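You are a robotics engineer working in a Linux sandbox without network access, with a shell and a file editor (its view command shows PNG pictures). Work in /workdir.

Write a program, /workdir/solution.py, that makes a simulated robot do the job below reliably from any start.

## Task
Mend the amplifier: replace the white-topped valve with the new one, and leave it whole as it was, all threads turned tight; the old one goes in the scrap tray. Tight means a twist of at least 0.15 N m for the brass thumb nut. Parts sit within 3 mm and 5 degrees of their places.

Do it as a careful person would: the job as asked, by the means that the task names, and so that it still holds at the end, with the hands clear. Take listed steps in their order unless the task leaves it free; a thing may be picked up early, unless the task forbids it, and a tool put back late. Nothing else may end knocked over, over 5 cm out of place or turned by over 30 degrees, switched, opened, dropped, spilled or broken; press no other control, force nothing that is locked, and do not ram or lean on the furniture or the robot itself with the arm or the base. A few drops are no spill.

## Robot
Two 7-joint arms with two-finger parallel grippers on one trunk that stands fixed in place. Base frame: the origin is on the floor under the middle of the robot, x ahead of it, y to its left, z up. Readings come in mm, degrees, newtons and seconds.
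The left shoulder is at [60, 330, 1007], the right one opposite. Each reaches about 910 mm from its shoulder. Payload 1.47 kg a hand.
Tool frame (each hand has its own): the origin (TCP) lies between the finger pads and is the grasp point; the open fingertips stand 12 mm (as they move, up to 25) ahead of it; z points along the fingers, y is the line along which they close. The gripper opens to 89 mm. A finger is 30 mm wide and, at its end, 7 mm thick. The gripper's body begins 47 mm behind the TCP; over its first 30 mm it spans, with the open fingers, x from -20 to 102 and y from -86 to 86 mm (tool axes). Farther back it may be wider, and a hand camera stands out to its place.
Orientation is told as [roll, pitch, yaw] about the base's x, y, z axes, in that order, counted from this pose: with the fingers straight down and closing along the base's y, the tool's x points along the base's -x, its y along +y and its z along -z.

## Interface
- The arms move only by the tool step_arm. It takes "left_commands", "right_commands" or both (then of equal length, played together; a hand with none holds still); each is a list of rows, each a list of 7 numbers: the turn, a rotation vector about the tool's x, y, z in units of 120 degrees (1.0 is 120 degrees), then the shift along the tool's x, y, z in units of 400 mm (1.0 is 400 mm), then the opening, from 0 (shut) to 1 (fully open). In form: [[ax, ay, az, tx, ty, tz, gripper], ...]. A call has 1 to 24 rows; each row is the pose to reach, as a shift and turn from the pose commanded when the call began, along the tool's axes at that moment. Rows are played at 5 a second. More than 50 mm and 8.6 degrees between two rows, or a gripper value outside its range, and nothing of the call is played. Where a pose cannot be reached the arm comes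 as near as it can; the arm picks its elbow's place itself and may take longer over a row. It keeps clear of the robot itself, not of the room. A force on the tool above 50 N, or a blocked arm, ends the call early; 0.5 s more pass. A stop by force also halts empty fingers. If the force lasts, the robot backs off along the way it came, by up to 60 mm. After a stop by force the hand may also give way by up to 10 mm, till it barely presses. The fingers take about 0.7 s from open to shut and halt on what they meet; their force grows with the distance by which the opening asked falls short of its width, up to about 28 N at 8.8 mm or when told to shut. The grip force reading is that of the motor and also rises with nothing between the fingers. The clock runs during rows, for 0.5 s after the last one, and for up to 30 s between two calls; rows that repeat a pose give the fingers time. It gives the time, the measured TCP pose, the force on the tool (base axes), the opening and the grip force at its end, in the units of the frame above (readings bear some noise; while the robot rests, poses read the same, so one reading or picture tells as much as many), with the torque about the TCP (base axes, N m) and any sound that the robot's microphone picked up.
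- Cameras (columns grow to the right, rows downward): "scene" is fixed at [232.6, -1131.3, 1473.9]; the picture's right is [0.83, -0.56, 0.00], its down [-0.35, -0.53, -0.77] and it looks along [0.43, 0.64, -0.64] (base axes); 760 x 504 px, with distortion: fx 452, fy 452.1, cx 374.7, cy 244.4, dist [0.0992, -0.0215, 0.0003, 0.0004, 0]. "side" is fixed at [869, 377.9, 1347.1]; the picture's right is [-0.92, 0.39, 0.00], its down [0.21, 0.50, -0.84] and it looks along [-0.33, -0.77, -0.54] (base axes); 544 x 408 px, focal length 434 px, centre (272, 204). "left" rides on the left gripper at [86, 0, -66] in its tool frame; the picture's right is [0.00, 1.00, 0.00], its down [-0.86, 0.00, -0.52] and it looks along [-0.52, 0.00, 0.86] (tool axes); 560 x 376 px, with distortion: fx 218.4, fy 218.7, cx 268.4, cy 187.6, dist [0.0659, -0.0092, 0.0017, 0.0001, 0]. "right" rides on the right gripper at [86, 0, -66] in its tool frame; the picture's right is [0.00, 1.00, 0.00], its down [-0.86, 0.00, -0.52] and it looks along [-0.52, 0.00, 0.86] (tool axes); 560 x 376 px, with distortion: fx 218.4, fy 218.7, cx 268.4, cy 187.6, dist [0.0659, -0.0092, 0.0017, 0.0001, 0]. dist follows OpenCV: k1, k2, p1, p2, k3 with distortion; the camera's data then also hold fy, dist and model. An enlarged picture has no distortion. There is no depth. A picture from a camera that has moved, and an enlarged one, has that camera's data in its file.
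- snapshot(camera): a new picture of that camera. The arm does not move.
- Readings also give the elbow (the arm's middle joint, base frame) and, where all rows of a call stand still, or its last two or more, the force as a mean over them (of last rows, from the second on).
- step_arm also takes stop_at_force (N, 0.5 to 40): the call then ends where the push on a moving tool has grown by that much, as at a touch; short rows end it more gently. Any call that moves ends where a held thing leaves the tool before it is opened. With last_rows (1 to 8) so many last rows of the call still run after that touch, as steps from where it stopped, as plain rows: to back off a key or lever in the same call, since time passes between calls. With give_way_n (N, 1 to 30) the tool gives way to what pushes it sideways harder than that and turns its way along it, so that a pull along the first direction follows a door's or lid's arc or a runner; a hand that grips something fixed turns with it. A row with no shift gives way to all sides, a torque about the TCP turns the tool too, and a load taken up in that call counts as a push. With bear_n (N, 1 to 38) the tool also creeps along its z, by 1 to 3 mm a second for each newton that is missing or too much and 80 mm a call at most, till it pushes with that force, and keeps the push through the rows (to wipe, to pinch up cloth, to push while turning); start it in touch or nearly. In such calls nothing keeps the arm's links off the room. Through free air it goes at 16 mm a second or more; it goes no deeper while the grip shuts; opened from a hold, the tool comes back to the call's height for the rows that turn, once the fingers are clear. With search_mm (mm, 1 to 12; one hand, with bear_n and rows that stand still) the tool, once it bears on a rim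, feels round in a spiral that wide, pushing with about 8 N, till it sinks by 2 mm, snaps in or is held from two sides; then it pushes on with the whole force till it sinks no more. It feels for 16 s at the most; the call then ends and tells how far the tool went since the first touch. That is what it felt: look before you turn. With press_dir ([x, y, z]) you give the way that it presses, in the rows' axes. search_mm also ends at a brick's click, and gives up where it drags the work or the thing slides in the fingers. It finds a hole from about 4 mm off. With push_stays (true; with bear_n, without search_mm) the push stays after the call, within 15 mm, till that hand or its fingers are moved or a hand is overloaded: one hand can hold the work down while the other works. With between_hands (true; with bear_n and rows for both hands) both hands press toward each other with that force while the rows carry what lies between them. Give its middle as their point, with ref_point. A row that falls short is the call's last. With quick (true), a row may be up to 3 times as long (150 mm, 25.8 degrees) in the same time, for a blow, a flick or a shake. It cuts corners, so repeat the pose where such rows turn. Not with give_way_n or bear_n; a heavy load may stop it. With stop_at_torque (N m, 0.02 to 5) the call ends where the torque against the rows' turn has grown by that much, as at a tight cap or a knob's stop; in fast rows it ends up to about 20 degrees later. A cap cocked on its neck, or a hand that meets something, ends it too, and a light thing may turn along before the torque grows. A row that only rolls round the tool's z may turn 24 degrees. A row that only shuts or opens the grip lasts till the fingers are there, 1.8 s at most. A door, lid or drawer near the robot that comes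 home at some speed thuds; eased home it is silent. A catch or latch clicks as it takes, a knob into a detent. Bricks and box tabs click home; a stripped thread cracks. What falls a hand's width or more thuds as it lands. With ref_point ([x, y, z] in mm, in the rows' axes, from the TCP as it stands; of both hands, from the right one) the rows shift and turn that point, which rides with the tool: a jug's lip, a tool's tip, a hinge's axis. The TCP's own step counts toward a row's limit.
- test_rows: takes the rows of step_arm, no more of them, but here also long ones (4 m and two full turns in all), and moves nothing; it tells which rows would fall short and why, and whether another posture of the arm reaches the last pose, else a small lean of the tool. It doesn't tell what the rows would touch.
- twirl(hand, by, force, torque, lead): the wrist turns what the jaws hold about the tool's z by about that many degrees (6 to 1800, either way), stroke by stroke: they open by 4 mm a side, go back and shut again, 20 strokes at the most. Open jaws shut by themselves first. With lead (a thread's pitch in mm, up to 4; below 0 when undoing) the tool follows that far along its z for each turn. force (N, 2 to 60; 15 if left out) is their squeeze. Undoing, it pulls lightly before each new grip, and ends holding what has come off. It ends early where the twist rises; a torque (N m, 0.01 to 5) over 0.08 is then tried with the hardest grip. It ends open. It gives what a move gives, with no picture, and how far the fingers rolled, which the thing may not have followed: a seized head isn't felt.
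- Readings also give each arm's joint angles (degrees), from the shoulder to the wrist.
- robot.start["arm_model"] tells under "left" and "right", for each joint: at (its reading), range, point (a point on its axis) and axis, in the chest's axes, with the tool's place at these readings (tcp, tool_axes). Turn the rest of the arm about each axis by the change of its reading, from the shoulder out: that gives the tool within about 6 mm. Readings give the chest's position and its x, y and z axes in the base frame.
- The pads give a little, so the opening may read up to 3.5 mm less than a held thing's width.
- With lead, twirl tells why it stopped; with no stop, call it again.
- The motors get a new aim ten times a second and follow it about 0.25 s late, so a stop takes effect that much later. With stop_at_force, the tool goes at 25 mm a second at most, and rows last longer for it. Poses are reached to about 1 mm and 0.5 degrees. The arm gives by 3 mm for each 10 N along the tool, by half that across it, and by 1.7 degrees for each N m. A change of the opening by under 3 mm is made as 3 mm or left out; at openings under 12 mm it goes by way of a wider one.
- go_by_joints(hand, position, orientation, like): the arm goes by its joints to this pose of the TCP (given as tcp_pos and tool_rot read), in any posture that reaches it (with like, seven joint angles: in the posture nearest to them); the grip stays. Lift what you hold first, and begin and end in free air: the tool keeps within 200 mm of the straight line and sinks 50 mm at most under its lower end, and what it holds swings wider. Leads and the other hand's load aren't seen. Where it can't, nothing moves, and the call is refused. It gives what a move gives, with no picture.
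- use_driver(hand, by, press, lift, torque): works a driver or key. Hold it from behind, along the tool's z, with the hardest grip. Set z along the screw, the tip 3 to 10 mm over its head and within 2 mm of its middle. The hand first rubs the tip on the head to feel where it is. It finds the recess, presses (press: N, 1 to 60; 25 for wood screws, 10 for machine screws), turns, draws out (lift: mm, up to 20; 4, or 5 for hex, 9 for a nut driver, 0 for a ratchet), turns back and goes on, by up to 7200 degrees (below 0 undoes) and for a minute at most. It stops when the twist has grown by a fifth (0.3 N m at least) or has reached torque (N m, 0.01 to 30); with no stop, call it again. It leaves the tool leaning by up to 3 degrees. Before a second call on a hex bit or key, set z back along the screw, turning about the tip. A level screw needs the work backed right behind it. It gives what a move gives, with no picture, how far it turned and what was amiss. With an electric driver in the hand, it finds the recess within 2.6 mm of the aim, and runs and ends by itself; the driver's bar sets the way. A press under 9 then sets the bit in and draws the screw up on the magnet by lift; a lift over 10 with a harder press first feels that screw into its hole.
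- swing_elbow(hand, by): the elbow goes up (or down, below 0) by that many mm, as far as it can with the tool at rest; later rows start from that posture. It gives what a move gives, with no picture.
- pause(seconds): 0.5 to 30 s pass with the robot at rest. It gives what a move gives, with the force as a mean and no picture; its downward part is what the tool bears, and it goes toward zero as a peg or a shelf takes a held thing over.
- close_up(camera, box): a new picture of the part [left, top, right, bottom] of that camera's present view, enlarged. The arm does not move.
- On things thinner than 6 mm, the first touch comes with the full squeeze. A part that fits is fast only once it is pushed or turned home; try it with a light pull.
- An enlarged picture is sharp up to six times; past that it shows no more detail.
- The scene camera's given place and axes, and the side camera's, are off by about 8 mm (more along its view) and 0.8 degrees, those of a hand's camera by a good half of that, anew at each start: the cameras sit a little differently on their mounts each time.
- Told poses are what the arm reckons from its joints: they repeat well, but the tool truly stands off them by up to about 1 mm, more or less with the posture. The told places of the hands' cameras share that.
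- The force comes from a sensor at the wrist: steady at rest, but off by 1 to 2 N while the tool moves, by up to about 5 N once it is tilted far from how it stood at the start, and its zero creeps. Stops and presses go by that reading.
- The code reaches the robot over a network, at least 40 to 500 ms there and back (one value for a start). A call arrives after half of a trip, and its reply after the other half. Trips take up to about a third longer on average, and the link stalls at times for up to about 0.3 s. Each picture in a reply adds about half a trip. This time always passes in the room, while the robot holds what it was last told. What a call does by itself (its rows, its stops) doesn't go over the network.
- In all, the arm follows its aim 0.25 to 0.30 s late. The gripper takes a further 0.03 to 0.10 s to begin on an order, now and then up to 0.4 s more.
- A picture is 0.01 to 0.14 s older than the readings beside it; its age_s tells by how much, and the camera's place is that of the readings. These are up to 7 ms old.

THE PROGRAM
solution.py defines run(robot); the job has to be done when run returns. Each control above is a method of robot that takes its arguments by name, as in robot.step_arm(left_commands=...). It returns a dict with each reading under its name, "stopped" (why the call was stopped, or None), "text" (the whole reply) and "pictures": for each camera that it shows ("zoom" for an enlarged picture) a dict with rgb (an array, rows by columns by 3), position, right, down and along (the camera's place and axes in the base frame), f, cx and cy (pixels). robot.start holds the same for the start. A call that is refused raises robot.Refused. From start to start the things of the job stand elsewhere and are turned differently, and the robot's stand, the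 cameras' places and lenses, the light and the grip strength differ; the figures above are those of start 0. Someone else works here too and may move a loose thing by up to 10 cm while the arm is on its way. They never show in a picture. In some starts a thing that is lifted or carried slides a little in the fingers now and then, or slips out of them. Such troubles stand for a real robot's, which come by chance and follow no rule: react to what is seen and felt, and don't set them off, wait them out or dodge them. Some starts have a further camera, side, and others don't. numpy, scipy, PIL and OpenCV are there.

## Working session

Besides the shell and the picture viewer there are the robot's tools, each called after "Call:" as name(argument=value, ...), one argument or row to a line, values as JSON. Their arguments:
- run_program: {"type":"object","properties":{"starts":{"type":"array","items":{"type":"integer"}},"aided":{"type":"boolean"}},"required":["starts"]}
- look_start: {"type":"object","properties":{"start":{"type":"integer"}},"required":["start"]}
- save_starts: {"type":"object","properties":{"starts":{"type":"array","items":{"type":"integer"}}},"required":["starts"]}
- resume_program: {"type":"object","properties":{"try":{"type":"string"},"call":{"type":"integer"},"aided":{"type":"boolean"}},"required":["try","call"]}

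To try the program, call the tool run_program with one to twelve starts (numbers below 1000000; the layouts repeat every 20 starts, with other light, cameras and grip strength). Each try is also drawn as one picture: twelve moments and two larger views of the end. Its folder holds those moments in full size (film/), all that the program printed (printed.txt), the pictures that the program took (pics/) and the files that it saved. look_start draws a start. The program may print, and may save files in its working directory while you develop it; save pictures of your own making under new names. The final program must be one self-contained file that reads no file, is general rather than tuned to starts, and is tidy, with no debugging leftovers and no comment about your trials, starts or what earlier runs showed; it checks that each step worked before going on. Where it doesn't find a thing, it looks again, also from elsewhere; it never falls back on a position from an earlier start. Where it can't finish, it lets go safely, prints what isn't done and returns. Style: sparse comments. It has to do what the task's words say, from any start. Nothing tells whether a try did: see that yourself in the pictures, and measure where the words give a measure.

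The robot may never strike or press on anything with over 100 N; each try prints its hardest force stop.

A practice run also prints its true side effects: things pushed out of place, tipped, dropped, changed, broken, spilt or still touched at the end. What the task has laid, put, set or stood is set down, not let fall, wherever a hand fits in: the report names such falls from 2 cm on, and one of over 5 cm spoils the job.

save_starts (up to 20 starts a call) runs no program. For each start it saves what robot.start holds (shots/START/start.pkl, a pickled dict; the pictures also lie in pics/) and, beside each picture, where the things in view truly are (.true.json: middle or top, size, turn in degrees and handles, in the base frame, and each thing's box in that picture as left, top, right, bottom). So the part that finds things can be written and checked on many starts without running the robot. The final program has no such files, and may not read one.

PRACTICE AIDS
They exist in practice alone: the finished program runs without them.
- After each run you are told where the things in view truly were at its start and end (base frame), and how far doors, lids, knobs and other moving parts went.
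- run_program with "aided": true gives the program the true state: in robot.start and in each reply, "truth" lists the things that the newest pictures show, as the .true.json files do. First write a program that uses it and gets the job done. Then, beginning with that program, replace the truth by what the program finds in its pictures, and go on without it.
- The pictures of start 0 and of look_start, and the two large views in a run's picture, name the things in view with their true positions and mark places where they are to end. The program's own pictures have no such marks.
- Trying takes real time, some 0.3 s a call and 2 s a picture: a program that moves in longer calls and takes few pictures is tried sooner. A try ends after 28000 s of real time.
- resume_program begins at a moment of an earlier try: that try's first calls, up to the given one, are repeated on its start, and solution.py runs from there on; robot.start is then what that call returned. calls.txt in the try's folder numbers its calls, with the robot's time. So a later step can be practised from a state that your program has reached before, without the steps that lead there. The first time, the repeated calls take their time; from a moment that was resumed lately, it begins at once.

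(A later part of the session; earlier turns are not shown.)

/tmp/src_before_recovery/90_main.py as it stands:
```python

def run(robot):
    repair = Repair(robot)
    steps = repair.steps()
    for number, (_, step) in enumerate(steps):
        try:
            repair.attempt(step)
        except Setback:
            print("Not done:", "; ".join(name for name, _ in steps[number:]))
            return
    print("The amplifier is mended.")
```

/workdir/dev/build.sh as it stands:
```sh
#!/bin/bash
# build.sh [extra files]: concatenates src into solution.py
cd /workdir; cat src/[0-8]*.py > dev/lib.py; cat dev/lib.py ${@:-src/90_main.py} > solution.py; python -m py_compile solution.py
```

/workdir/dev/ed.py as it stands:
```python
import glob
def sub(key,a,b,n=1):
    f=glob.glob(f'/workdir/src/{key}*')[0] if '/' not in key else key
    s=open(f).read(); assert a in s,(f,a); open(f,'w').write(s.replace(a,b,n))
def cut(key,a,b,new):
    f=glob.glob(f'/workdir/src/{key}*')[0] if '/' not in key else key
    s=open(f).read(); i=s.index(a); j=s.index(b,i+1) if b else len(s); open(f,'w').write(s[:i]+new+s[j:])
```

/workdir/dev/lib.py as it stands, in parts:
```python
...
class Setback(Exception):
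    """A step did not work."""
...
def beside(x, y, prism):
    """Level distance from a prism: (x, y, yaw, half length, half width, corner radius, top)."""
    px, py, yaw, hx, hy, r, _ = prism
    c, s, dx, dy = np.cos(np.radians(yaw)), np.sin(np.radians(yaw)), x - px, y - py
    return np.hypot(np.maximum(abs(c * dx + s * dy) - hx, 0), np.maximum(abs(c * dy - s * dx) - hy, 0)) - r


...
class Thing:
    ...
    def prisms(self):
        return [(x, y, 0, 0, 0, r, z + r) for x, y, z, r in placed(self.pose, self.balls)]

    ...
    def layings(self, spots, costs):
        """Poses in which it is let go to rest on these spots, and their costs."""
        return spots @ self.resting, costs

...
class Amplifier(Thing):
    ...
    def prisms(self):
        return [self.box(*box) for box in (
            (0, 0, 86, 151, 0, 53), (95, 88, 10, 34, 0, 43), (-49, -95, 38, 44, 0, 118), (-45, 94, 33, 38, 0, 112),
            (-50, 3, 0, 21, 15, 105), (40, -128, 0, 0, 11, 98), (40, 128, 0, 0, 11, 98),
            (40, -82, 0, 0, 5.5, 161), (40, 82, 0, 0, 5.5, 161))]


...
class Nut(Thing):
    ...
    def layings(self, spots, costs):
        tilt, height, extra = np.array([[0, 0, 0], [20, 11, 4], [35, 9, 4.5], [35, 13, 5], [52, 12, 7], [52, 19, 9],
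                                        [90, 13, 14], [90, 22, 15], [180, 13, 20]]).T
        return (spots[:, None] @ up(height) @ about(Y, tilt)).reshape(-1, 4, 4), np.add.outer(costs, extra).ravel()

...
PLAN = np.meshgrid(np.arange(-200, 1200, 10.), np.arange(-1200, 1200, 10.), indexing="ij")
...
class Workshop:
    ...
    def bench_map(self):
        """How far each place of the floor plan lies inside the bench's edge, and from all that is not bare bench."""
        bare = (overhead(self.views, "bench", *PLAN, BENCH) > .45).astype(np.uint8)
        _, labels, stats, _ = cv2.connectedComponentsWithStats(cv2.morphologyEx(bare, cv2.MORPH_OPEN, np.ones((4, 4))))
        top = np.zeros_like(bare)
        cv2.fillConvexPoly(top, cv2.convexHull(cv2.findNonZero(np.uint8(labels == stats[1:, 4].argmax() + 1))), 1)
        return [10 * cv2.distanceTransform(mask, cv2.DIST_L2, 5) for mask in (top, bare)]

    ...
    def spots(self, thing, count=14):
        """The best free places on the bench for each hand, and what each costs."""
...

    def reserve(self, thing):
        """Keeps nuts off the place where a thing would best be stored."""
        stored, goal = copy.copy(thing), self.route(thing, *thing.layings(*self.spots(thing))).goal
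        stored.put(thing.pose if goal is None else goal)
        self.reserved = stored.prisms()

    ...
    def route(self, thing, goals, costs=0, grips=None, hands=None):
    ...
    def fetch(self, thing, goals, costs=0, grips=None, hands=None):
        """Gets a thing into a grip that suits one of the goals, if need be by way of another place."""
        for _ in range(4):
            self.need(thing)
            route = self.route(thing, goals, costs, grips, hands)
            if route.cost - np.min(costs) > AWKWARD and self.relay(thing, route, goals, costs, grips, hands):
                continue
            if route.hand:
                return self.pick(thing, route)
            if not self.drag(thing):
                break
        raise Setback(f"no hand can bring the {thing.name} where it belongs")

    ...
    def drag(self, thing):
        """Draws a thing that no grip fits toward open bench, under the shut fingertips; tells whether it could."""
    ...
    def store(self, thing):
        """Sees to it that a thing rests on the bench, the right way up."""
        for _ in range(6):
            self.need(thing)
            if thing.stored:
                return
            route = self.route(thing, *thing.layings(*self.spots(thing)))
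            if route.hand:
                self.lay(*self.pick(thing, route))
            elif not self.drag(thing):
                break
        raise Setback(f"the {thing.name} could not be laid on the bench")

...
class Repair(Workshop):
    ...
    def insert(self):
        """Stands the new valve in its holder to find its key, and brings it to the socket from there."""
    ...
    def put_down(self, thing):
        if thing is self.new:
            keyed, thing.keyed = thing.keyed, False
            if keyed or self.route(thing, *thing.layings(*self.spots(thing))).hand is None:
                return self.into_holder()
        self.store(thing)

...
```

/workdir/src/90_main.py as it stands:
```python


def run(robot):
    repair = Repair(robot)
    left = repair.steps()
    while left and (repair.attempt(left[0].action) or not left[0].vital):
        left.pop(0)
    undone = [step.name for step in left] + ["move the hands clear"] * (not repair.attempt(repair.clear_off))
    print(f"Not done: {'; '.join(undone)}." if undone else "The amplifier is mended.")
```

View /workdir/dev/a.png

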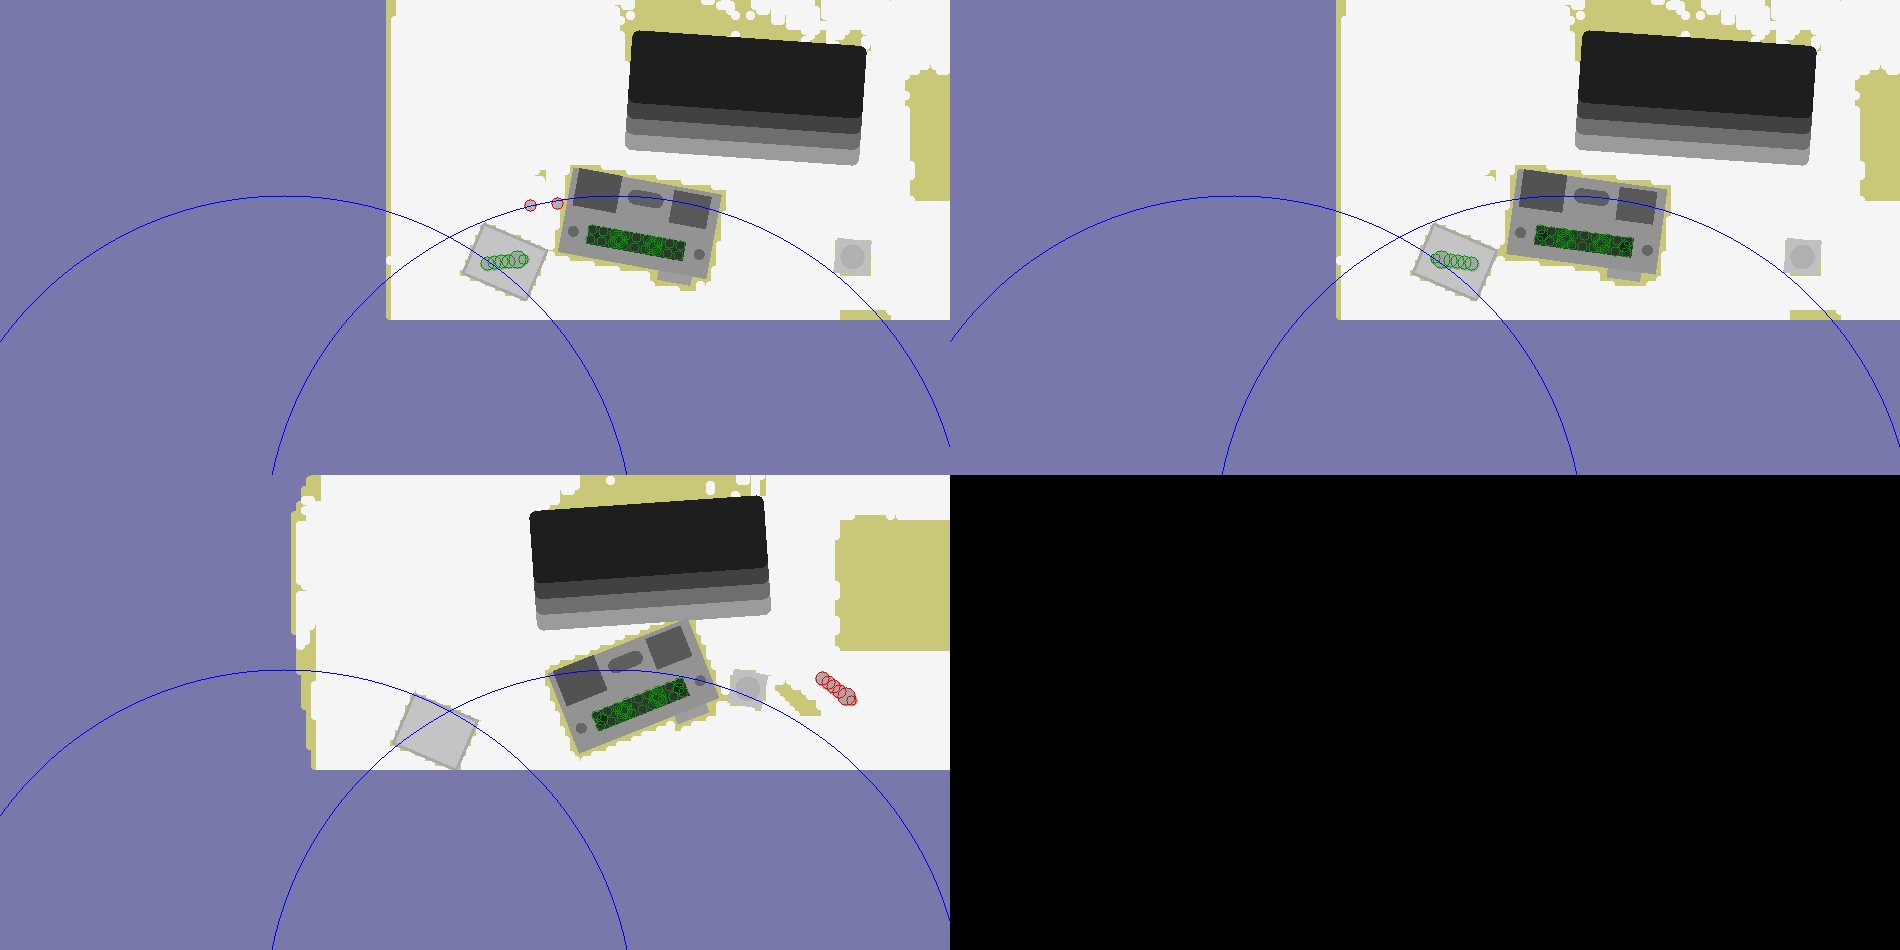

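View /workdir/dev/b.png

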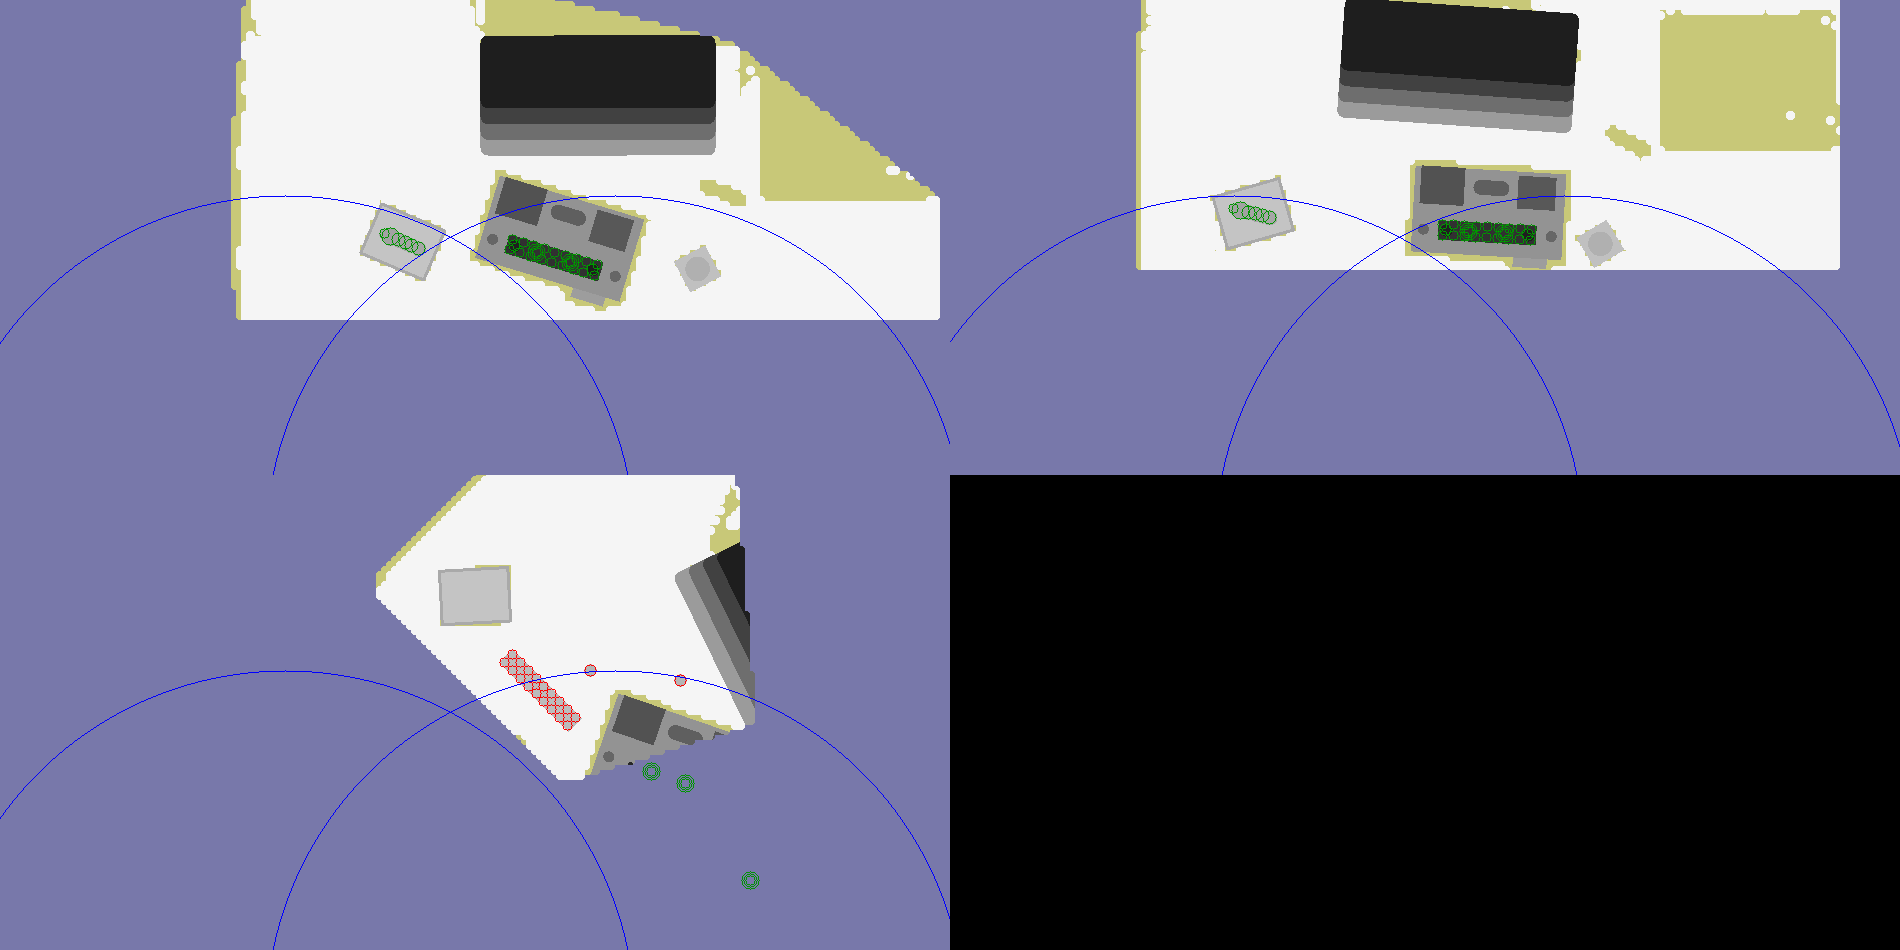

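```bash
cd /workdir; cat > /tmp/e.py <<'E'
import sys; sys.path.insert(0,'/workdir/dev')
from ed import *
sub('60','''        _, labels, stats, _ = cv2.connectedComponentsWithStats(cv2.morphologyEx(bare, cv2.MORPH_OPEN, np.ones((4, 4))))
        top = np.zeros_like(bare)
        cv2.fillConvexPoly(top, cv2.convexHull(cv2.findNonZero(np.uint8(labels == stats[1:, 4].argmax() + 1))), 1)
''','''        broad = cv2.morphologyEx(bare, cv2.MORPH_OPEN, np.ones((4, 4)))
        covered = np.uint8(beside(*PLAN, self.amp.prisms()[0]) < 60)
        labels = cv2.connectedComponents(broad | covered)[1]
        outline = cv2.convexHull(cv2.findNonZero(broad * (labels == labels[covered > 0][0])))
        top = cv2.fillConvexPoly(np.zeros_like(bare), outline, 1)
''')
sub('60','''    def reserve(self, thing):
        """Keeps nuts off the place where a thing would best be stored."""
        stored, goal = copy.copy(thing), self.route(thing, *thing.layings(*self.spots(thing))).goal
''','''    def storage(self, thing):
        """The best route to a free place on the bench."""
        return self.route(thing, *thing.layings(*self.spots(thing)))

    def reserve(self, thing):
        """Keeps nuts off the place where a thing would best be stored."""
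        stored, goal = copy.copy(thing), self.storage(thing).goal
''')
sub('60','''            route = self.route(thing, *thing.layings(*self.spots(thing)))
            if route.hand:''','''            route = self.storage(thing)
            if route.hand:''')
sub('60','''            if not self.drag(thing):
                break
        raise Setback(f"no hand''','''            if self.storage(thing).hand or not self.drag(thing):
                break
        raise Setback(f"no hand''')
sub('70','self.route(thing, *thing.layings(*self.spots(thing))).hand is None','self.storage(thing).hand is None')
E
python /tmp/e.py; dev/build.sh;  for s in 52 59; do awk '/===== plug in/,/===== put the bar/' runs/023_start$s/trace.txt | sed -E 's/ T \[[^]]*\]//' | cut -c1-200; done
```

```text
# ===== plug in the new valve
192 398 go_by l travel<park<use<observer<read_stripe<key_in_ [315.9 466.2 1157.1] [0.2 0.1 -152.0] F [0.2 0.4 -0.5] o 43.3  
193 402 go_by r travel<<genexpr><face<look<read_stripe<key_i [620.1 -179.6 865.9] [-10.1 60.2 -165.4] F [0.2 -0.1 -0.7] o 42.6  
194 403 step_ r glide<travel<<genexpr><face<look<read_stripe [620.2 -180.3 830.7] [-10.1 60.4 -165.3] F [0.6 0.0 -0.7] o 42.6  
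# fit new valve reach 7 sup 0.97 moved [-0.6 -0.1  0. ] err [-0.9  0.2 -0.2] yaw 104.4/176.0 tilt 0.2/0 0.1s
# stripe None False err [-0.9  0.2 -0.2] yaw 104.4/176.0 tilt 0.2/0
196 405 step_ r glide<travel<<genexpr><face<look [620.0 -180.3 900.9] [-10.1 60.4 -165.3] F [0.5 0.2 -0.6] o 42.6  
# REFUSED go_by_joints it found no way there; nothing moved
198 407 go_by r travel<<genexpr><face<look<read_stripe [723.1 -332.6 808.2] [1.3 22.4 -166.9] F [-0.3 -0.1 -0.2] o 42.6  
199 409 go_by r travel<<genexpr><face<look<read_stripe [700.3 -217.8 897.7] [-44.4 23.5 -149.1] F [-0.4 -0.7 -1.2] o 42.6  
200 410 step_ r glide<travel<<genexpr><face<look<read_stripe [699.7 -217.6 862.9] [-44.5 23.5 -149.1] F [-0.3 0.2 -0.2] o 42.6  
# fit new valve reach 7 sup 0.99 moved [-0.   0.2  0. ] err [-0.9  0.4 -0.2] yaw 104.4/176.0 tilt 0.4/0 0.1s
# stripe None False err [-0.9  0.4 -0.2] yaw 104.4/176.0 tilt 0.4/0
202 413 step_ r glide<travel<<genexpr><face<look [699.7 -217.5 972.8] [-44.5 23.5 -149.1] F [0.0 0.1 -0.3] o 42.6  
203 415 go_by r travel<<genexpr><face<look<read_stripe<key_i [678.9 -87.9 919.8] [19.0 -4.7 -133.3] F [0.2 0.1 -0.3] o 42.6  
# fit new valve reach 7 sup 0.98 moved [ 0.1  0.2 -0. ] err [-0.8  0.7 -0.3] yaw 104.4/176.0 tilt 0.4/0 0.1s
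# stripe 71.82698173747488 176.18567083976075 err [-0.8  0.7 -0.3] yaw 104.4/176.0 tilt 0.4/0
# route new valve 15.3 ('left', 'lean 42', array([10.,  0., 36.]), 'goal', array([683., 137., 840.]), 'tilt 0') 0.1s
# route new valve 22.1 ('right', 'lean 0', array([ 0., -0., 33.]), 'goal', array([ 680., -151.,  800.]), 'tilt 0') 1.5s
205 421 step_ r glide<arch<travel<take<pick<fetch [678.4 -150.8 877.4] [-0.1 0.5 -147.8] F [-0.2 0.6 0.1] o 42.6  
206 422 step_ r set_jaws<take<pick<fetch<into_holder<insert< [678.5 -150.6 877.6] [-0.1 0.5 -147.8] F [-0.2 0.6 -0.1] o 42.6  
# fit new valve reach 7 sup 1.00 moved [-0.3 -0.2 -0. ] err [-1.1  0.5 -0.3] yaw 176.2/176.0 tilt 0.6/0 0.1s
208 423 step_ r glide<take<pick<fetch<into_holder<insert [678.3 -150.3 872.8] [0.4 0.5 -147.8] F [-0.3 0.3 0.0] o 42.6  
209 425 step_ r glide<take<pick<fetch<into_holder<insert [678.0 -150.4 831.9] [0.4 0.4 -147.8] F [-0.4 0.1 0.0] o 42.6 {'_force': 6} 
210 427 step_ r set_jaws<take<pick<fetch<into_holder<insert< [678.1 -150.5 832.1] [0.4 0.4 -147.8] F [-0.2 0.1 0.3] o 28.5  
211 429 step_ r lift<pick<fetch<into_holder<insert<plug_in [678.4 -150.4 877.8] [0.4 0.4 -147.8] F [-0.2 0.3 -0.3] o 28.5 {'_force': 22} 
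212 433 step_ r glide<arch<travel<overlook<aim_at<into_holde [680.0 -150.7 891.9] [0.2 -0.1 -29.7] F [-0.3 0.1 -0.4] o 28.5  
# fit valve holder reach 7 sup 0.98 moved [2.5 0.7 0. ] err [0.2 1.  0. ] yaw 115.0/-65.0 tilt 0.0/0 0.2s
214 435 go_by r travel<carry<aim_at<into_holder<insert [682.5 -149.7 877.4] [0.1 -0.4 -29.1] F [-0.4 0.2 -0.3] o 28.5  
# held new valve err [0.3 0.5 0. ] yaw -65.1/-65.0 tilt 0.3/1
215 436 step_ r glide<touch<seat<into_holder<insert<plug_in [682.3 -150.0 855.8] [0.0 -0.3 -29.1] F [-0.5 0.5 -0.5] o 28.5  
216 437 step_ r touch<seat<into_holder<insert<plug_in [682.4 -150.0 856.1] [0.1 -0.3 -29.1] F [-0.3 0.3 -0.5] o 28.5  
217 439 step_ r glide<touch<seat<into_holder<insert<plug_in [682.8 -149.9 832.5] [0.1 -0.3 -29.1] F [-0.2 0.2 0.1] o 28.5 {'_force': 4} stopped in row 8 (right hand): force
218 441 step_ r set_jaws<let_go<into_holder<insert<plug_in [682.8 -149.9 832.5] [0.1 -0.4 -29.1] F [-0.1 0.4 0.0] o 43.3  
219 442 step_ r glide<let_go<into_holder<insert<plug_in [682.3 -149.5 877.1] [0.1 -0.4 -29.1] F [-0.3 0.3 -0.1] o 43.3  
# let go ('new valve', 'err [-0.8  1.  -0.2] yaw -65.0/-65.0 tilt 0.0/0')
220 444 step_ r glide<travel<<genexpr><face<look [681.5 -149.8 947.5] [0.1 -0.4 -29.1] F [0.2 0.3 -0.3] o 43.3  
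221 446 go_by r travel<<genexpr><face<look<read_stripe<key_i [669.9 -220.8 928.6] [-19.0 69.9 -119.6] F [0.5 -0.2 -0.5] o 43.3  
222 448 step_ r glide<travel<<genexpr><face<look<read_stripe [670.6 -220.0 818.6] [-18.8 69.9 -119.4] F [0.7 -0.5 -0.6] o 43.3  
# fit new valve reach 7 sup 0.99 moved [ 0.  -0.3  0. ] err [-0.7  0.7 -0.2] yaw -65.0/-65.0 tilt 0.4/0 0.1s
# stripe None False err [-0.7  0.7 -0.2] yaw -65.0/-65.0 tilt 0.4/0
224 450 step_ r glide<travel<<genexpr><face<look [670.9 -220.1 979.3] [-18.7 69.9 -119.3] F [0.4 0.0 -0.7] o 43.3  
225 453 go_by r travel<<genexpr><face<look<read_stripe<key_i [704.9 -125.4 930.5] [5.0 1.3 -152.6] F [-0.2 0.6 0.4] o 43.3  
# fit new valve reach 7 sup 0.99 moved [-0.7  0.2  0. ] err [-1.5  0.9 -0.2] yaw -65.0/-65.0 tilt 0.2/0 0.1s
# stripe None False err [-1.5  0.9 -0.2] yaw -65.0/-65.0 tilt 0.2/0
227 456 step_ r glide<travel<<genexpr><face<look [655.4 -174.9 930.1] [5.0 1.4 -152.5] F [-0.3 0.3 0.1] o 43.3  
228 459 go_by r travel<<genexpr><face<look<read_stripe<key_i [584.6 -47.3 819.0] [19.3 69.6 151.9] F [0.9 0.3 -0.6] o 43.3  
229 460 step_ r glide<travel<<genexpr><face<look<read_stripe [633.8 -97.1 818.5] [19.4 69.6 152.0] F [0.9 0.6 -0.6] o 43.3  
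# fit new valve reach 7 sup 0.95 moved [-0.2  0.9 -0. ] err [-1.6  1.8 -0.3] yaw -65.0/-65.0 tilt 0.1/0 0.1s
# stripe None False err [-1.6  1.8 -0.3] yaw -65.0/-65.0 tilt 0.1/0
231 462 step_ r glide<travel<<genexpr><face<look [634.1 -97.3 853.9] [19.3 69.6 151.9] F [1.0 0.5 -0.7] o 43.3  
232 466 go_by r travel<<genexpr><face<look<read_stripe<key_i [619.1 -173.8 991.0] [10.1 60.4 -146.5] F [0.6 0.4 -0.4] o 43.3  
233 468 step_ r glide<travel<<genexpr><face<look<read_stripe [620.3 -174.0 830.6] [10.0 60.5 -146.6] F [0.8 0.0 -0.5] o 43.3  
# fit new valve reach 7 sup 0.92 moved [ 0.3 -1.2 -0. ] err [-1.3  0.6 -0.3] yaw -65.0/-65.0 tilt 0.2/0 0.1s
# stripe -0.760030571202833 -65.71105290948302 err [-1.3  0.6 -0.3] yaw -65.0/-65.0 tilt 0.2/0
# route new valve 6.8 ('left', 'lean 24', array([ 2., -5., 36.]), 'goal', array([683., 137., 840.]), 'tilt 0') 0.1s
235 469 step_ r glide<travel<park<use<take [620.8 -173.3 864.9] [9.9 60.4 -146.7] F [0.5 0.2 -0.7] o 43.3  
236 473 go_by r travel<park<use<take<pick<fetch [315.2 -466.4 1156.9] [0.0 -0.1 152.0] F [-0.3 0.2 -0.1] o 43.3  
237 476 go_by l travel<take<pick<fetch<insert<plug_in [665.7 -133.7 910.9] [0.3 23.6 132.5] F [0.2 0.3 -0.2] o 43.3  
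238 477 step_ l glide<travel<take<pick<fetch<insert [666.9 -132.3 876.4] [0.3 23.7 132.6] F [0.6 0.0 0.1] o 43.3  
239 478 step_ l set_jaws<take<pick<fetch<insert<plug_in [666.9 -132.3 876.6] [0.3 23.7 132.6] F [0.6 -0.1 -0.1] o 43.3  
# fit new valve reach 7 sup 0.98 moved [-0.7  0.4  0. ] err [-2.   1.  -0.2] yaw -65.7/-65.0 tilt 0.9/0 0.2s
241 480 step_ l glide<take<pick<fetch<insert<plug_in [667.1 -135.2 872.2] [0.1 23.2 132.5] F [0.6 -0.1 0.0] o 43.3  
242 482 step_ l glide<take<pick<fetch<insert<plug_in [677.9 -146.2 835.3] [0.2 23.2 132.5] F [0.4 -0.1 -0.1] o 43.3 {'_force': 6} 
243 483 step_ l set_jaws<take<pick<fetch<insert<plug_in [677.9 -146.2 835.4] [0.2 23.2 132.5] F [0.3 0.0 0.0] o 28.5  
244 486 step_ l lift<pick<fetch<insert<plug_in [678.6 -146.0 880.2] [0.1 23.3 132.5] F [0.6 -0.1 -0.8] o 28.5 {'_force': 22} 
245 488 step_ l glide<arch<travel<overlook<aim_at<insert [643.4 141.1 920.4] [-0.1 23.9 132.3] F [0.6 0.0 -0.8] o 28.5  
# fit socket reach 7 sup 1.00 moved [-0.5 -0.2  0. ]  0.1s
247 489 step_ l glide<arch<travel<carry<aim_at [678.1 140.7 920.5] [-0.1 23.9 132.2] F [0.7 0.0 -0.7] o 28.5  
# held new valve err [-1.2  0.7 -0.1] yaw -65.9/-66.0 tilt 0.1/1
248 491 step_ l glide<touch<press_home<insert<plug_in [678.0 140.7 899.0] [-0.1 23.9 132.2] F [0.7 -0.1 -0.6] o 28.5  
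249 492 step_ l touch<press_home<insert<plug_in [678.2 140.7 899.5] [-0.1 23.9 132.2] F [0.7 -0.3 -0.5] o 28.5  
250 493 step_ l glide<touch<press_home<insert<plug_in [678.4 140.6 884.5] [-0.2 23.9 132.2] F [1.7 -0.3 -2.3] o 28.5 {'_force': 4} stopped in row 6 (left hand): force
251 495 step_ l press<press_home<insert<plug_in [678.8 140.4 881.2] [-0.2 24.1 132.2] F [-1.7 0.7 8.6] o 28.5 {'bear_n': 10} 
252 498 step_ l press<press_home<insert<plug_in [681.7 138.0 878.1] [-0.8 26.8 132.0] F [-1.1 0.2 28.9] o 28.5 {'bear_n': 30, '_way_n': 2} 
253 499 step_ l press<press_home<insert<plug_in [678.5 140.4 878.6] [-0.5 25.6 132.2] F [4.6 -0.5 2.7] o 28.5 {'bear_n': 1} 
# SETBACK the new valve did not snap into its socket
254 501 step_ l glide<recover [675.7 140.0 904.5] [0.3 24.7 132.4] F [0.6 -0.2 -0.9] o 28.5 {'_force': 25} 
# route new valve 0.2 ('left', 'lean 24', array([-5.,  2., 36.]), 'goal', array([ 682., -150.,  800.]), 'tilt 0') 0.1s
255 503 step_ l glide<travel<overlook<aim_at<into_holder [626.1 90.3 904.5] [0.3 24.7 132.4] F [0.7 -0.1 -0.9] o 28.5  
256 505 go_by l travel<overlook<aim_at<into_holder<put_down< [642.6 -146.8 880.0] [0.0 23.9 138.1] F [0.4 -0.3 -0.5] o 28.5  
# fit valve holder reach 7 sup 0.95 moved [-0.8 -0.6  0. ] err [-0.6  0.4  0. ] yaw 115.1/-65.0 tilt 0.0/0 0.2s
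258 506 step_ l glide<arch<travel<carry<aim_at [677.6 -146.9 880.1] [0.0 23.9 138.2] F [0.7 0.1 -0.9] o 28.5  
# held new valve err [-1.4  0.5 -0.5] yaw 75.1/-61.0 tilt 0.2/0
259 508 step_ l glide<touch<seat<into_holder<put_down<recove [677.2 -147.1 859.2] [0.0 23.9 138.2] F [0.9 -0.2 -0.8] o 28.5  
260 508 step_ l touch<seat<into_holder<put_down<recover [677.3 -147.1 859.4] [0.0 23.9 138.2] F [0.6 -0.2 -0.7] o 28.5  
261 511 step_ l glide<touch<seat<into_holder<put_down<recove [677.9 -147.7 834.8] [0.0 23.9 138.2] F [0.7 0.0 0.0] o 28.5 {'_force': 4} stopped in row 9 (left hand): force
262 512 step_ l set_jaws<let_go<into_holder<put_down<recover [677.9 -147.7 834.8] [0.0 23.9 138.2] F [0.5 -0.2 -0.5] o 43.3  
263 514 step_ l glide<let_go<into_holder<put_down<recover [664.1 -135.8 875.7] [0.0 23.9 138.2] F [0.6 -0.2 -0.5] o 43.3  
# let go ('new valve', 'err [-1.6  1.4 -0.2] yaw 75.1/-61.0 tilt 0.0/0')
264 515 step_ l glide<travel<park<use<observer [664.3 -135.6 910.9] [0.0 23.9 138.2] F [0.5 -0.2 -0.5] o 43.3  
265 518 go_by l travel<park<use<observer<read_stripe<key_in_ [315.9 465.9 1156.6] [0.3 0.1 -151.9] F [0.6 -0.3 -0.2] o 43.3  
266 522 go_by r travel<<genexpr><face<look<read_stripe<key_i [622.3 -179.9 865.7] [-10.2 60.2 -165.2] F [0.6 -0.5 -0.4] o 43.3  
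267 523 step_ r glide<travel<<genexpr><face<look<read_stripe [621.5 -179.3 830.3] [-10.3 60.1 -165.3] F [0.7 0.3 -0.3] o 43.3  
# fit new valve reach 7 sup 0.95 moved [ 0.6 -0.9  0. ] err [-1.   0.5 -0.2] yaw 75.1/-61.0 tilt 0.2/0 0.1s
# stripe -136.45484317776157 -61.38236001775877 err [-1.   0.5 -0.2] yaw 75.1/-61.0 tilt 0.2/0
# route new valve 6.8 ('left', 'lean 24', array([ 1., -5., 36.]), 'goal', array([682., 137., 840.]), 'tilt 0') 0.1s
# route new valve 6.8 ('left', 'lean 24', array([ 1., -5., 36.]), 'goal', array([682., 137., 840.]), 'tilt 0') 0.1s
269 527 step_ r glide<travel<park<use<take [621.4 -180.3 865.0] [-10.2 60.2 -165.3] F [0.5 -0.2 -0.6] o 43.3  
270 531 go_by r travel<park<use<take<pick<fetch [316.0 -466.2 1157.0] [-0.1 0.0 151.9] F [-0.3 0.2 0.0] o 43.3  
271 533 go_by l travel<take<pick<fetch<insert<plug_in [666.3 -134.2 911.0] [0.0 23.8 130.7] F [0.3 -0.2 -0.3] o 43.3  
272 534 step_ l glide<travel<take<pick<fetch<insert [667.5 -132.9 876.2] [0.1 23.9 130.8] F [0.6 -0.2 -0.4] o 43.3  
273 535 step_ l set_jaws<take<pick<fetch<insert<plug_in [667.5 -132.9 876.2] [0.1 23.9 130.8] F [0.5 -0.1 -0.4] o 43.3  
# fit new valve reach 7 sup 0.96 moved [-0.9  0.4  0. ] err [-1.9  0.8 -0.2] yaw -61.4/-61.0 tilt 0.8/0 0.1s
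275 537 step_ l glide<take<pick<fetch<insert<plug_in [667.5 -135.5 872.3] [0.4 23.3 131.0] F [0.4 -0.1 -0.5] o 43.3  
276 539 step_ l glide<take<pick<fetch<insert<plug_in [678.0 -147.5 835.3] [0.4 23.3 131.0] F [0.6 -0.2 -0.3] o 43.3 {'_force': 6} 
277 540 step_ l set_jaws<take<pick<fetch<insert<plug_in [678.0 -147.4 835.1] [0.4 23.3 131.0] F [0.6 0.0 -0.1] o 28.5  
278 543 step_ l lift<pick<fetch<insert<plug_in [678.0 -147.7 879.8] [0.4 23.3 131.0] F [0.6 -0.3 -0.9] o 28.5 {'_force': 22} 
279 545 step_ l glide<arch<travel<overlook<aim_at<insert [643.4 141.1 920.4] [-0.2 24.1 126.1] F [0.5 -0.4 -1.1] o 28.5  
# fit socket reach 7 sup 1.00 moved [0.2 0.1 0. ]  0.1s
281 546 step_ l glide<arch<travel<carry<aim_at [678.9 140.9 919.7] [-0.2 24.1 126.0] F [0.4 0.0 -1.1] o 28.5  
# held new valve err [-0.8  1.6  4.4] yaw -66.1/-65.0 tilt 0.2/2
282 548 step_ l glide<touch<press_home<insert<plug_in [678.7 141.3 898.8] [-0.1 24.1 126.1] F [0.6 -0.3 -0.8] o 28.5  
283 549 step_ l touch<press_home<insert<plug_in [678.9 141.3 899.1] [-0.2 24.1 126.1] F [0.4 -0.3 -0.8] o 28.5  
284 550 step_ l glide<touch<press_home<insert<plug_in [679.8 141.3 892.3] [-0.2 24.2 126.1] F [0.1 -0.3 0.1] o 28.5 {'_force': 4} stopped in row 5 (left hand): force
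285 552 step_ l press<press_home<insert<plug_in [680.1 141.0 892.3] [-0.4 24.4 126.0] F [-1.7 0.7 9.4] o 28.5 {'bear_n': 10} 
286 553 step_ l press<press_home<insert<plug_in [679.3 141.0 892.3] [-0.3 24.2 126.0] F [0.8 0.0 2.0] o 28.5 {'bear_n': 1} 
287 554 step_ l glide<touch<press_home<insert<plug_in [676.3 141.1 897.7] [0.3 24.1 126.3] F [0.5 -0.2 -1.0] o 28.5  
288 555 step_ l touch<press_home<insert<plug_in [676.4 141.0 898.0] [0.3 24.1 126.2] F [0.3 -0.3 -0.8] o 28.5  
289 556 step_ l glide<touch<press_home<insert<plug_in [677.2 140.7 892.3] [0.2 24.1 126.2] F [0.5 0.0 0.0] o 28.5 {'_force': 4} stopped in row 5 (left hand): force
290 558 step_ l press<press_home<insert<plug_in [677.9 141.4 892.1] [-0.1 24.7 126.1] F [-0.9 0.0 9.6] o 28.5 {'bear_n': 10} 
291 560 step_ l press<press_home<insert<plug_in [676.7 141.0 892.3] [0.2 24.0 126.3] F [0.7 0.0 1.6] o 28.5 {'bear_n': 1} 
292 561 step_ l glide<touch<press_home<insert<plug_in [677.4 139.6 898.3] [0.0 23.8 126.2] F [0.2 -0.1 -1.0] o 28.5  
293 562 step_ l touch<press_home<insert<plug_in [677.7 139.7 898.5] [0.0 23.9 126.2] F [0.2 -0.1 -1.0] o 28.5  
294 563 step_ l glide<touch<press_home<insert<plug_in [679.1 139.3 892.3] [0.0 23.9 126.2] F [0.1 0.0 -0.1] o 28.5 {'_force': 4} stopped in row 4 (left hand): force
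295 564 step_ l press<press_home<insert<plug_in [679.5 139.1 892.2] [-0.2 24.3 126.1] F [-2.4 0.4 10.2] o 28.5 {'bear_n': 10} 
296 566 step_ l press<press_home<insert<plug_in [678.1 138.9 892.5] [-0.1 24.0 126.2] F [0.9 -0.2 1.8] o 28.5 {'bear_n': 1} 
297 567 step_ l glide<touch<press_home<insert<plug_in [679.8 139.5 898.0] [0.0 23.8 126.2] F [0.4 -0.3 -1.1] o 28.5  
298 568 step_ l touch<press_home<insert<plug_in [679.8 139.4 898.1] [0.0 23.9 126.2] F [0.6 -0.1 -1.1] o 28.5  
299 569 step_ l glide<touch<press_home<insert<plug_in [680.6 139.9 892.2] [0.0 23.9 126.2] F [0.4 -0.2 -0.2] o 28.5 {'_force': 4} stopped in row 4 (left hand): force
300 571 step_ l press<press_home<insert<plug_in [681.9 139.4 892.2] [-0.2 24.2 126.1] F [-2.3 0.0 10.0] o 28.5 {'bear_n': 10} 
301 573 step_ l press<press_home<insert<plug_in [680.4 139.5 892.4] [-0.1 23.9 126.2] F [0.7 0.2 1.7] o 28.5 {'bear_n': 1} 
302 574 step_ l glide<touch<press_home<insert<plug_in [680.9 141.2 898.2] [0.2 24.3 126.2] F [0.4 -0.4 -0.9] o 28.5  
303 574 step_ l touch<press_home<insert<plug_in [680.9 141.2 898.2] [0.2 24.3 126.2] F [0.4 -0.4 -0.9] o 28.5  
304 576 step_ l glide<touch<press_home<insert<plug_in [681.5 141.3 892.1] [0.2 24.3 126.2] F [0.4 -0.5 -0.3] o 28.5 {'_force': 4} stopped in row 4 (left hand): force
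305 578 step_ l press<press_home<insert<plug_in [682.9 141.3 892.3] [-0.1 24.7 126.1] F [-1.0 0.3 9.6] o 28.5 {'bear_n': 10} 
306 579 step_ l press<press_home<insert<plug_in [681.2 141.1 892.3] [0.1 24.3 126.2] F [0.6 -0.4 1.6] o 28.5 {'bear_n': 1} 
307 580 step_ l glide<touch<press_home<insert<plug_in [680.4 143.2 898.0] [0.1 23.8 126.1] F [0.4 -0.4 -1.0] o 28.5  
308 581 step_ l touch<press_home<insert<plug_in [680.4 143.2 898.2] [0.1 23.8 126.1] F [0.5 -0.5 -0.9] o 28.5  
309 582 step_ l glide<touch<press_home<insert<plug_in [680.7 142.9 892.4] [0.0 23.8 126.1] F [0.4 0.0 0.0] o 28.5 {'_force': 4} stopped in row 4 (left hand): force
310 584 step_ l press<press_home<insert<plug_in [681.2 142.8 892.3] [-0.2 24.2 126.0] F [-2.2 0.2 10.3] o 28.5 {'bear_n': 10} 
311 586 step_ l press<press_home<insert<plug_in [679.3 143.5 891.3] [0.2 23.7 126.2] F [-0.6 -0.5 -0.3] o 28.5 {'bear_n': 1} 
312 586 step_ l glide<touch<press_home<insert<plug_in [678.6 142.7 899.4] [-0.2 24.3 126.1] F [0.4 -0.3 -1.0] o 28.5  
313 587 step_ l touch<press_home<insert<plug_in [678.7 142.6 899.4] [-0.2 24.3 126.1] F [0.3 -0.3 -1.1] o 28.5  
314 589 step_ l glide<touch<press_home<insert<plug_in [678.3 142.3 888.6] [-0.1 24.2 126.1] F [0.4 -0.2 -2.9] o 28.5 {'_force': 4} stopped in row 5 (left hand): force
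315 590 step_ l press<press_home<insert<plug_in [678.7 142.4 885.6] [-0.1 24.2 126.0] F [-3.4 0.9 6.9] o 28.5 {'bear_n': 10} 
316 593 step_ l press<press_home<insert<plug_in [679.1 141.9 878.5] [-0.9 27.0 125.4] F [-4.2 1.5 28.8] o 28.5 {'bear_n': 30, '_way_n': 2} heard: snap
317 595 step_ l press<press_home<insert<plug_in [677.9 142.5 878.6] [-0.8 26.5 125.8] F [8.4 -1.7 0.3] o 28.5 {'bear_n': 1} 
318 596 step_ l set_jaws<let_go<insert<plug_in [677.9 142.4 878.6] [-0.9 26.4 125.8] F [0.2 -0.4 -0.4] o 43.3  
319 598 step_ l glide<let_go<insert<plug_in [662.2 158.6 915.0] [0.3 25.7 126.1] F [0.3 -0.5 -0.8] o 43.3  
# let go ('socket', '') ('new valve', 'err [-0.7 -0.1 -0. ] yaw -66.1/-66.0 tilt 0.0/1')
320 600 step_ l glide<travel<<genexpr><face<look [612.5 108.3 950.3] [0.2 25.7 126.1] F [0.1 -0.5 -0.7] o 43.3  
321 603 go_by l travel<<genexpr><face<look<read_stripe<plug_ [542.4 127.4 861.7] [-40.9 60.4 143.0] F [0.4 -0.6 -1.1] o 43.3  
322 604 step_ l glide<travel<<genexpr><face<look<read_stripe [612.1 127.3 862.5] [-41.5 61.1 142.2] F [0.3 -0.8 -1.0] o 43.3  
# fit new valve reach 7 sup 0.97 moved [-0.9 -0.9  0. ] err [-1.7 -1.  -0. ] yaw -66.1/-66.0 tilt 0.2/1 0.1s
# stripe 0.001781146274169032 -66.0661038354919 err [-1.7 -1.  -0. ] yaw -66.1/-66.0 tilt 0.2/1
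# ===== put the bar back
# ===== plug in the new valve
212 492 go_by l travel<park<use<observer<read_stripe<key_in_ [316.0 466.6 1157.2] [0.2 -0.1 -152.0] F [-0.2 -0.7 0.3] o 42.5  
213 496 go_by r travel<<genexpr><face<look<read_stripe<key_i [560.6 -379.5 903.2] [-25.5 54.9 150.6] F [-0.3 -0.4 -0.9] o 58.3  
214 498 step_ r glide<travel<<genexpr><face<look<read_stripe [560.2 -379.1 833.2] [-25.6 54.9 150.6] F [-0.4 -0.6 -0.6] o 58.3  
# fit new valve reach 7 sup 0.93 moved [ 0.4 -0.6  0. ] err [ 0.7 -0.2 -0.2] yaw 179.4/112.0 tilt 0.2/0 0.1s
# stripe None False err [ 0.7 -0.2 -0.2] yaw 179.4/112.0 tilt 0.2/0
216 500 step_ r glide<travel<<genexpr><face<look [510.7 -428.3 833.8] [-25.5 54.9 150.6] F [-0.6 -0.4 -0.8] o 58.3  
217 504 go_by r travel<<genexpr><face<look<read_stripe<key_i [629.7 -415.2 920.8] [-18.7 -4.5 154.0] F [0.1 -0.2 -0.7] o 58.3  
218 505 step_ r glide<travel<<genexpr><face<look<read_stripe [629.6 -416.4 885.3] [-18.6 -4.6 154.0] F [-0.1 -0.3 -0.6] o 58.3  
# fit new valve reach 7 sup 0.97 moved [-0.8 -0.2  0. ] err [-0.1 -0.4 -0.2] yaw 179.4/112.0 tilt 0.5/0 0.1s
# stripe None False err [-0.1 -0.4 -0.2] yaw 179.4/112.0 tilt 0.5/0
220 508 step_ r glide<travel<<genexpr><face<look [629.3 -417.2 919.5] [-18.7 -4.5 154.0] F [0.1 -0.1 -0.3] o 58.3  
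221 510 go_by r travel<<genexpr><face<look<read_stripe<key_i [624.4 -343.3 919.7] [18.9 -4.8 -147.1] F [-0.5 -0.4 -0.5] o 58.3  
222 511 step_ r glide<travel<<genexpr><face<look<read_stripe [624.1 -343.1 884.5] [18.8 -4.7 -146.7] F [-0.3 -0.4 -0.5] o 58.3  
# fit new valve reach 7 sup 0.95 moved [ 0.9 -0.2  0. ] err [ 0.8 -0.7 -0.2] yaw 179.4/112.0 tilt 0.4/0 0.1s
# stripe -68.5231154891713 110.86239039669351 err [ 0.8 -0.7 -0.2] yaw 179.4/112.0 tilt 0.4/0
224 514 step_ r glide<arch<travel<<genexpr><face<look [647.5 -349.9 885.1] [18.8 -4.5 175.6] F [-0.3 -0.5 -0.6] o 58.3  
# fit new valve reach 7 sup 0.92 moved [-0.8  0.  -0. ] err [ 0.  -0.6 -0.2] yaw 110.9/112.0 tilt 0.7/0 0.1s
# stripe 1.6204512974580325 112.47940694171359 err [ 0.  -0.6 -0.2] yaw 110.9/112.0 tilt 0.7/0
# route new valve 2.8 ('right', 'lean 0', array([-0., -0., 33.]), 'goal', array([ 656., -135.,  840.]), 'tilt 0') 0.1s
# route new valve 2.8 ('right', 'lean 0', array([-0., -0., 33.]), 'goal', array([ 656., -135.,  840.]), 'tilt 0') 0.1s
226 518 step_ r glide<travel<take<pick<fetch [647.6 -349.9 921.0] [18.8 -4.5 175.7] F [-0.4 -0.4 -0.3] o 58.3  
227 520 go_by r travel<take<pick<fetch<insert<plug_in [624.3 -380.3 912.3] [-0.5 -0.2 106.5] F [-0.3 -0.4 -0.6] o 58.3  
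228 521 step_ r glide<travel<take<pick<fetch<insert [624.2 -379.9 876.9] [-0.5 -0.5 106.7] F [-0.2 -0.2 -0.2] o 58.3  
229 522 step_ r set_jaws<take<pick<fetch<insert<plug_in [625.1 -380.7 877.0] [-0.5 -0.4 106.7] F [-0.1 -0.1 -0.5] o 43.2  
# fit new valve reach 7 sup 0.97 moved [-0.3  1.   0. ] err [-0.3  0.4 -0.2] yaw 112.5/112.0 tilt 0.5/0 0.1s
231 524 step_ r glide<take<pick<fetch<insert<plug_in [623.6 -378.5 872.7] [-0.8 0.0 106.7] F [-0.1 -0.3 -0.4] o 43.2  
232 527 step_ r glide<take<pick<fetch<insert<plug_in [624.4 -378.7 832.3] [-0.8 -0.1 106.7] F [-0.2 -0.2 -0.2] o 43.2 {'_force': 6} 
233 528 step_ r set_jaws<take<pick<fetch<insert<plug_in [624.2 -378.7 832.3] [-0.5 0.1 106.4] F [-0.2 0.0 -0.6] o 28.8  
234 531 step_ r lift<pick<fetch<insert<plug_in [624.4 -378.3 876.9] [-0.5 0.1 106.4] F [-0.1 -0.2 -0.8] o 28.8 {'_force': 22} 
235 533 step_ r glide<arch<travel<overlook<aim_at<insert [624.4 -378.2 997.4] [-0.5 0.1 106.4] F [-0.1 -0.4 -0.9] o 28.8  
236 538 step_ r glide<arch<travel<overlook<aim_at<insert [656.2 -134.2 997.5] [-0.1 0.0 -85.8] F [-0.2 -0.2 -1.1] o 28.8  
237 540 step_ r glide<arch<travel<overlook<aim_at<insert [656.1 -134.3 917.9] [-0.1 0.0 -85.8] F [-0.1 -0.4 -0.8] o 28.8  
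# fit socket reach 7 sup 0.92 moved [ 0.4 -0.2  0. ]  0.1s
# held new valve err [ 1.  -0.3 -0.6] yaw -79.7/-78.0 tilt 0.1/0
239 542 step_ r glide<touch<press_home<insert<plug_in [656.9 -135.0 896.6] [-0.1 0.0 -85.9] F [-0.2 -0.3 -0.8] o 28.8  
240 543 step_ r touch<press_home<insert<plug_in [656.9 -134.9 896.9] [-0.1 0.0 -85.8] F [-0.2 -0.4 -0.6] o 28.8  
241 545 step_ r glide<touch<press_home<insert<plug_in [656.5 -135.1 883.1] [-0.2 0.0 -85.9] F [-0.8 -0.5 -0.3] o 28.8 {'_force': 4} stopped in row 6 (right hand): force
242 547 step_ r press<press_home<insert<plug_in [656.6 -134.8 878.5] [-0.4 -0.3 -85.8] F [-4.2 -2.6 6.5] o 28.8 {'bear_n': 10} 
243 549 step_ r press<press_home<insert<plug_in [655.7 -135.9 871.6] [0.9 0.7 -85.9] F [-0.8 -1.7 27.2] o 28.3 {'bear_n': 30, '_way_n': 2} heard: snap
244 551 step_ r press<press_home<insert<plug_in [655.1 -136.3 871.8] [1.0 0.8 -85.9] F [8.1 2.7 0.1] o 28.3 {'bear_n': 1} 
245 553 step_ r set_jaws<let_go<insert<plug_in [655.2 -136.2 871.8] [1.0 0.8 -85.9] F [-0.3 -0.2 -0.4] o 43.2  
246 555 step_ r glide<let_go<insert<plug_in [650.5 -138.6 913.0] [-0.4 0.6 -85.9] F [-0.2 -0.1 -0.4] o 43.2  
# let go ('socket', '') ('new valve', 'err [1.6 0.1 0. ] yaw -79.8/-77.0 tilt 0.0/1')
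247 557 step_ r glide<travel<<genexpr><face<look [650.4 -138.2 982.7] [-0.5 0.2 -86.0] F [-0.2 -0.1 -0.6] o 43.2  
248 561 go_by r travel<<genexpr><face<look<read_stripe<plug_ [588.0 -154.4 1019.0] [18.7 69.6 -144.6] F [-0.5 -0.2 -0.7] o 43.2  
249 562 step_ r glide<travel<<genexpr><face<look<read_stripe [588.1 -154.0 858.9] [18.9 69.7 -144.5] F [-0.3 -0.1 -0.5] o 43.2  
# fit new valve reach 7 sup 0.97 moved [-0.5 -0.6  0. ] err [ 1.1 -0.5  0. ] yaw -79.8/-77.0 tilt 0.0/1 0.1s
# stripe 2.866306305719121 -76.89668489041549 err [ 1.1 -0.5  0. ] yaw -79.8/-77.0 tilt 0.0/1
# ===== put the bar back
```

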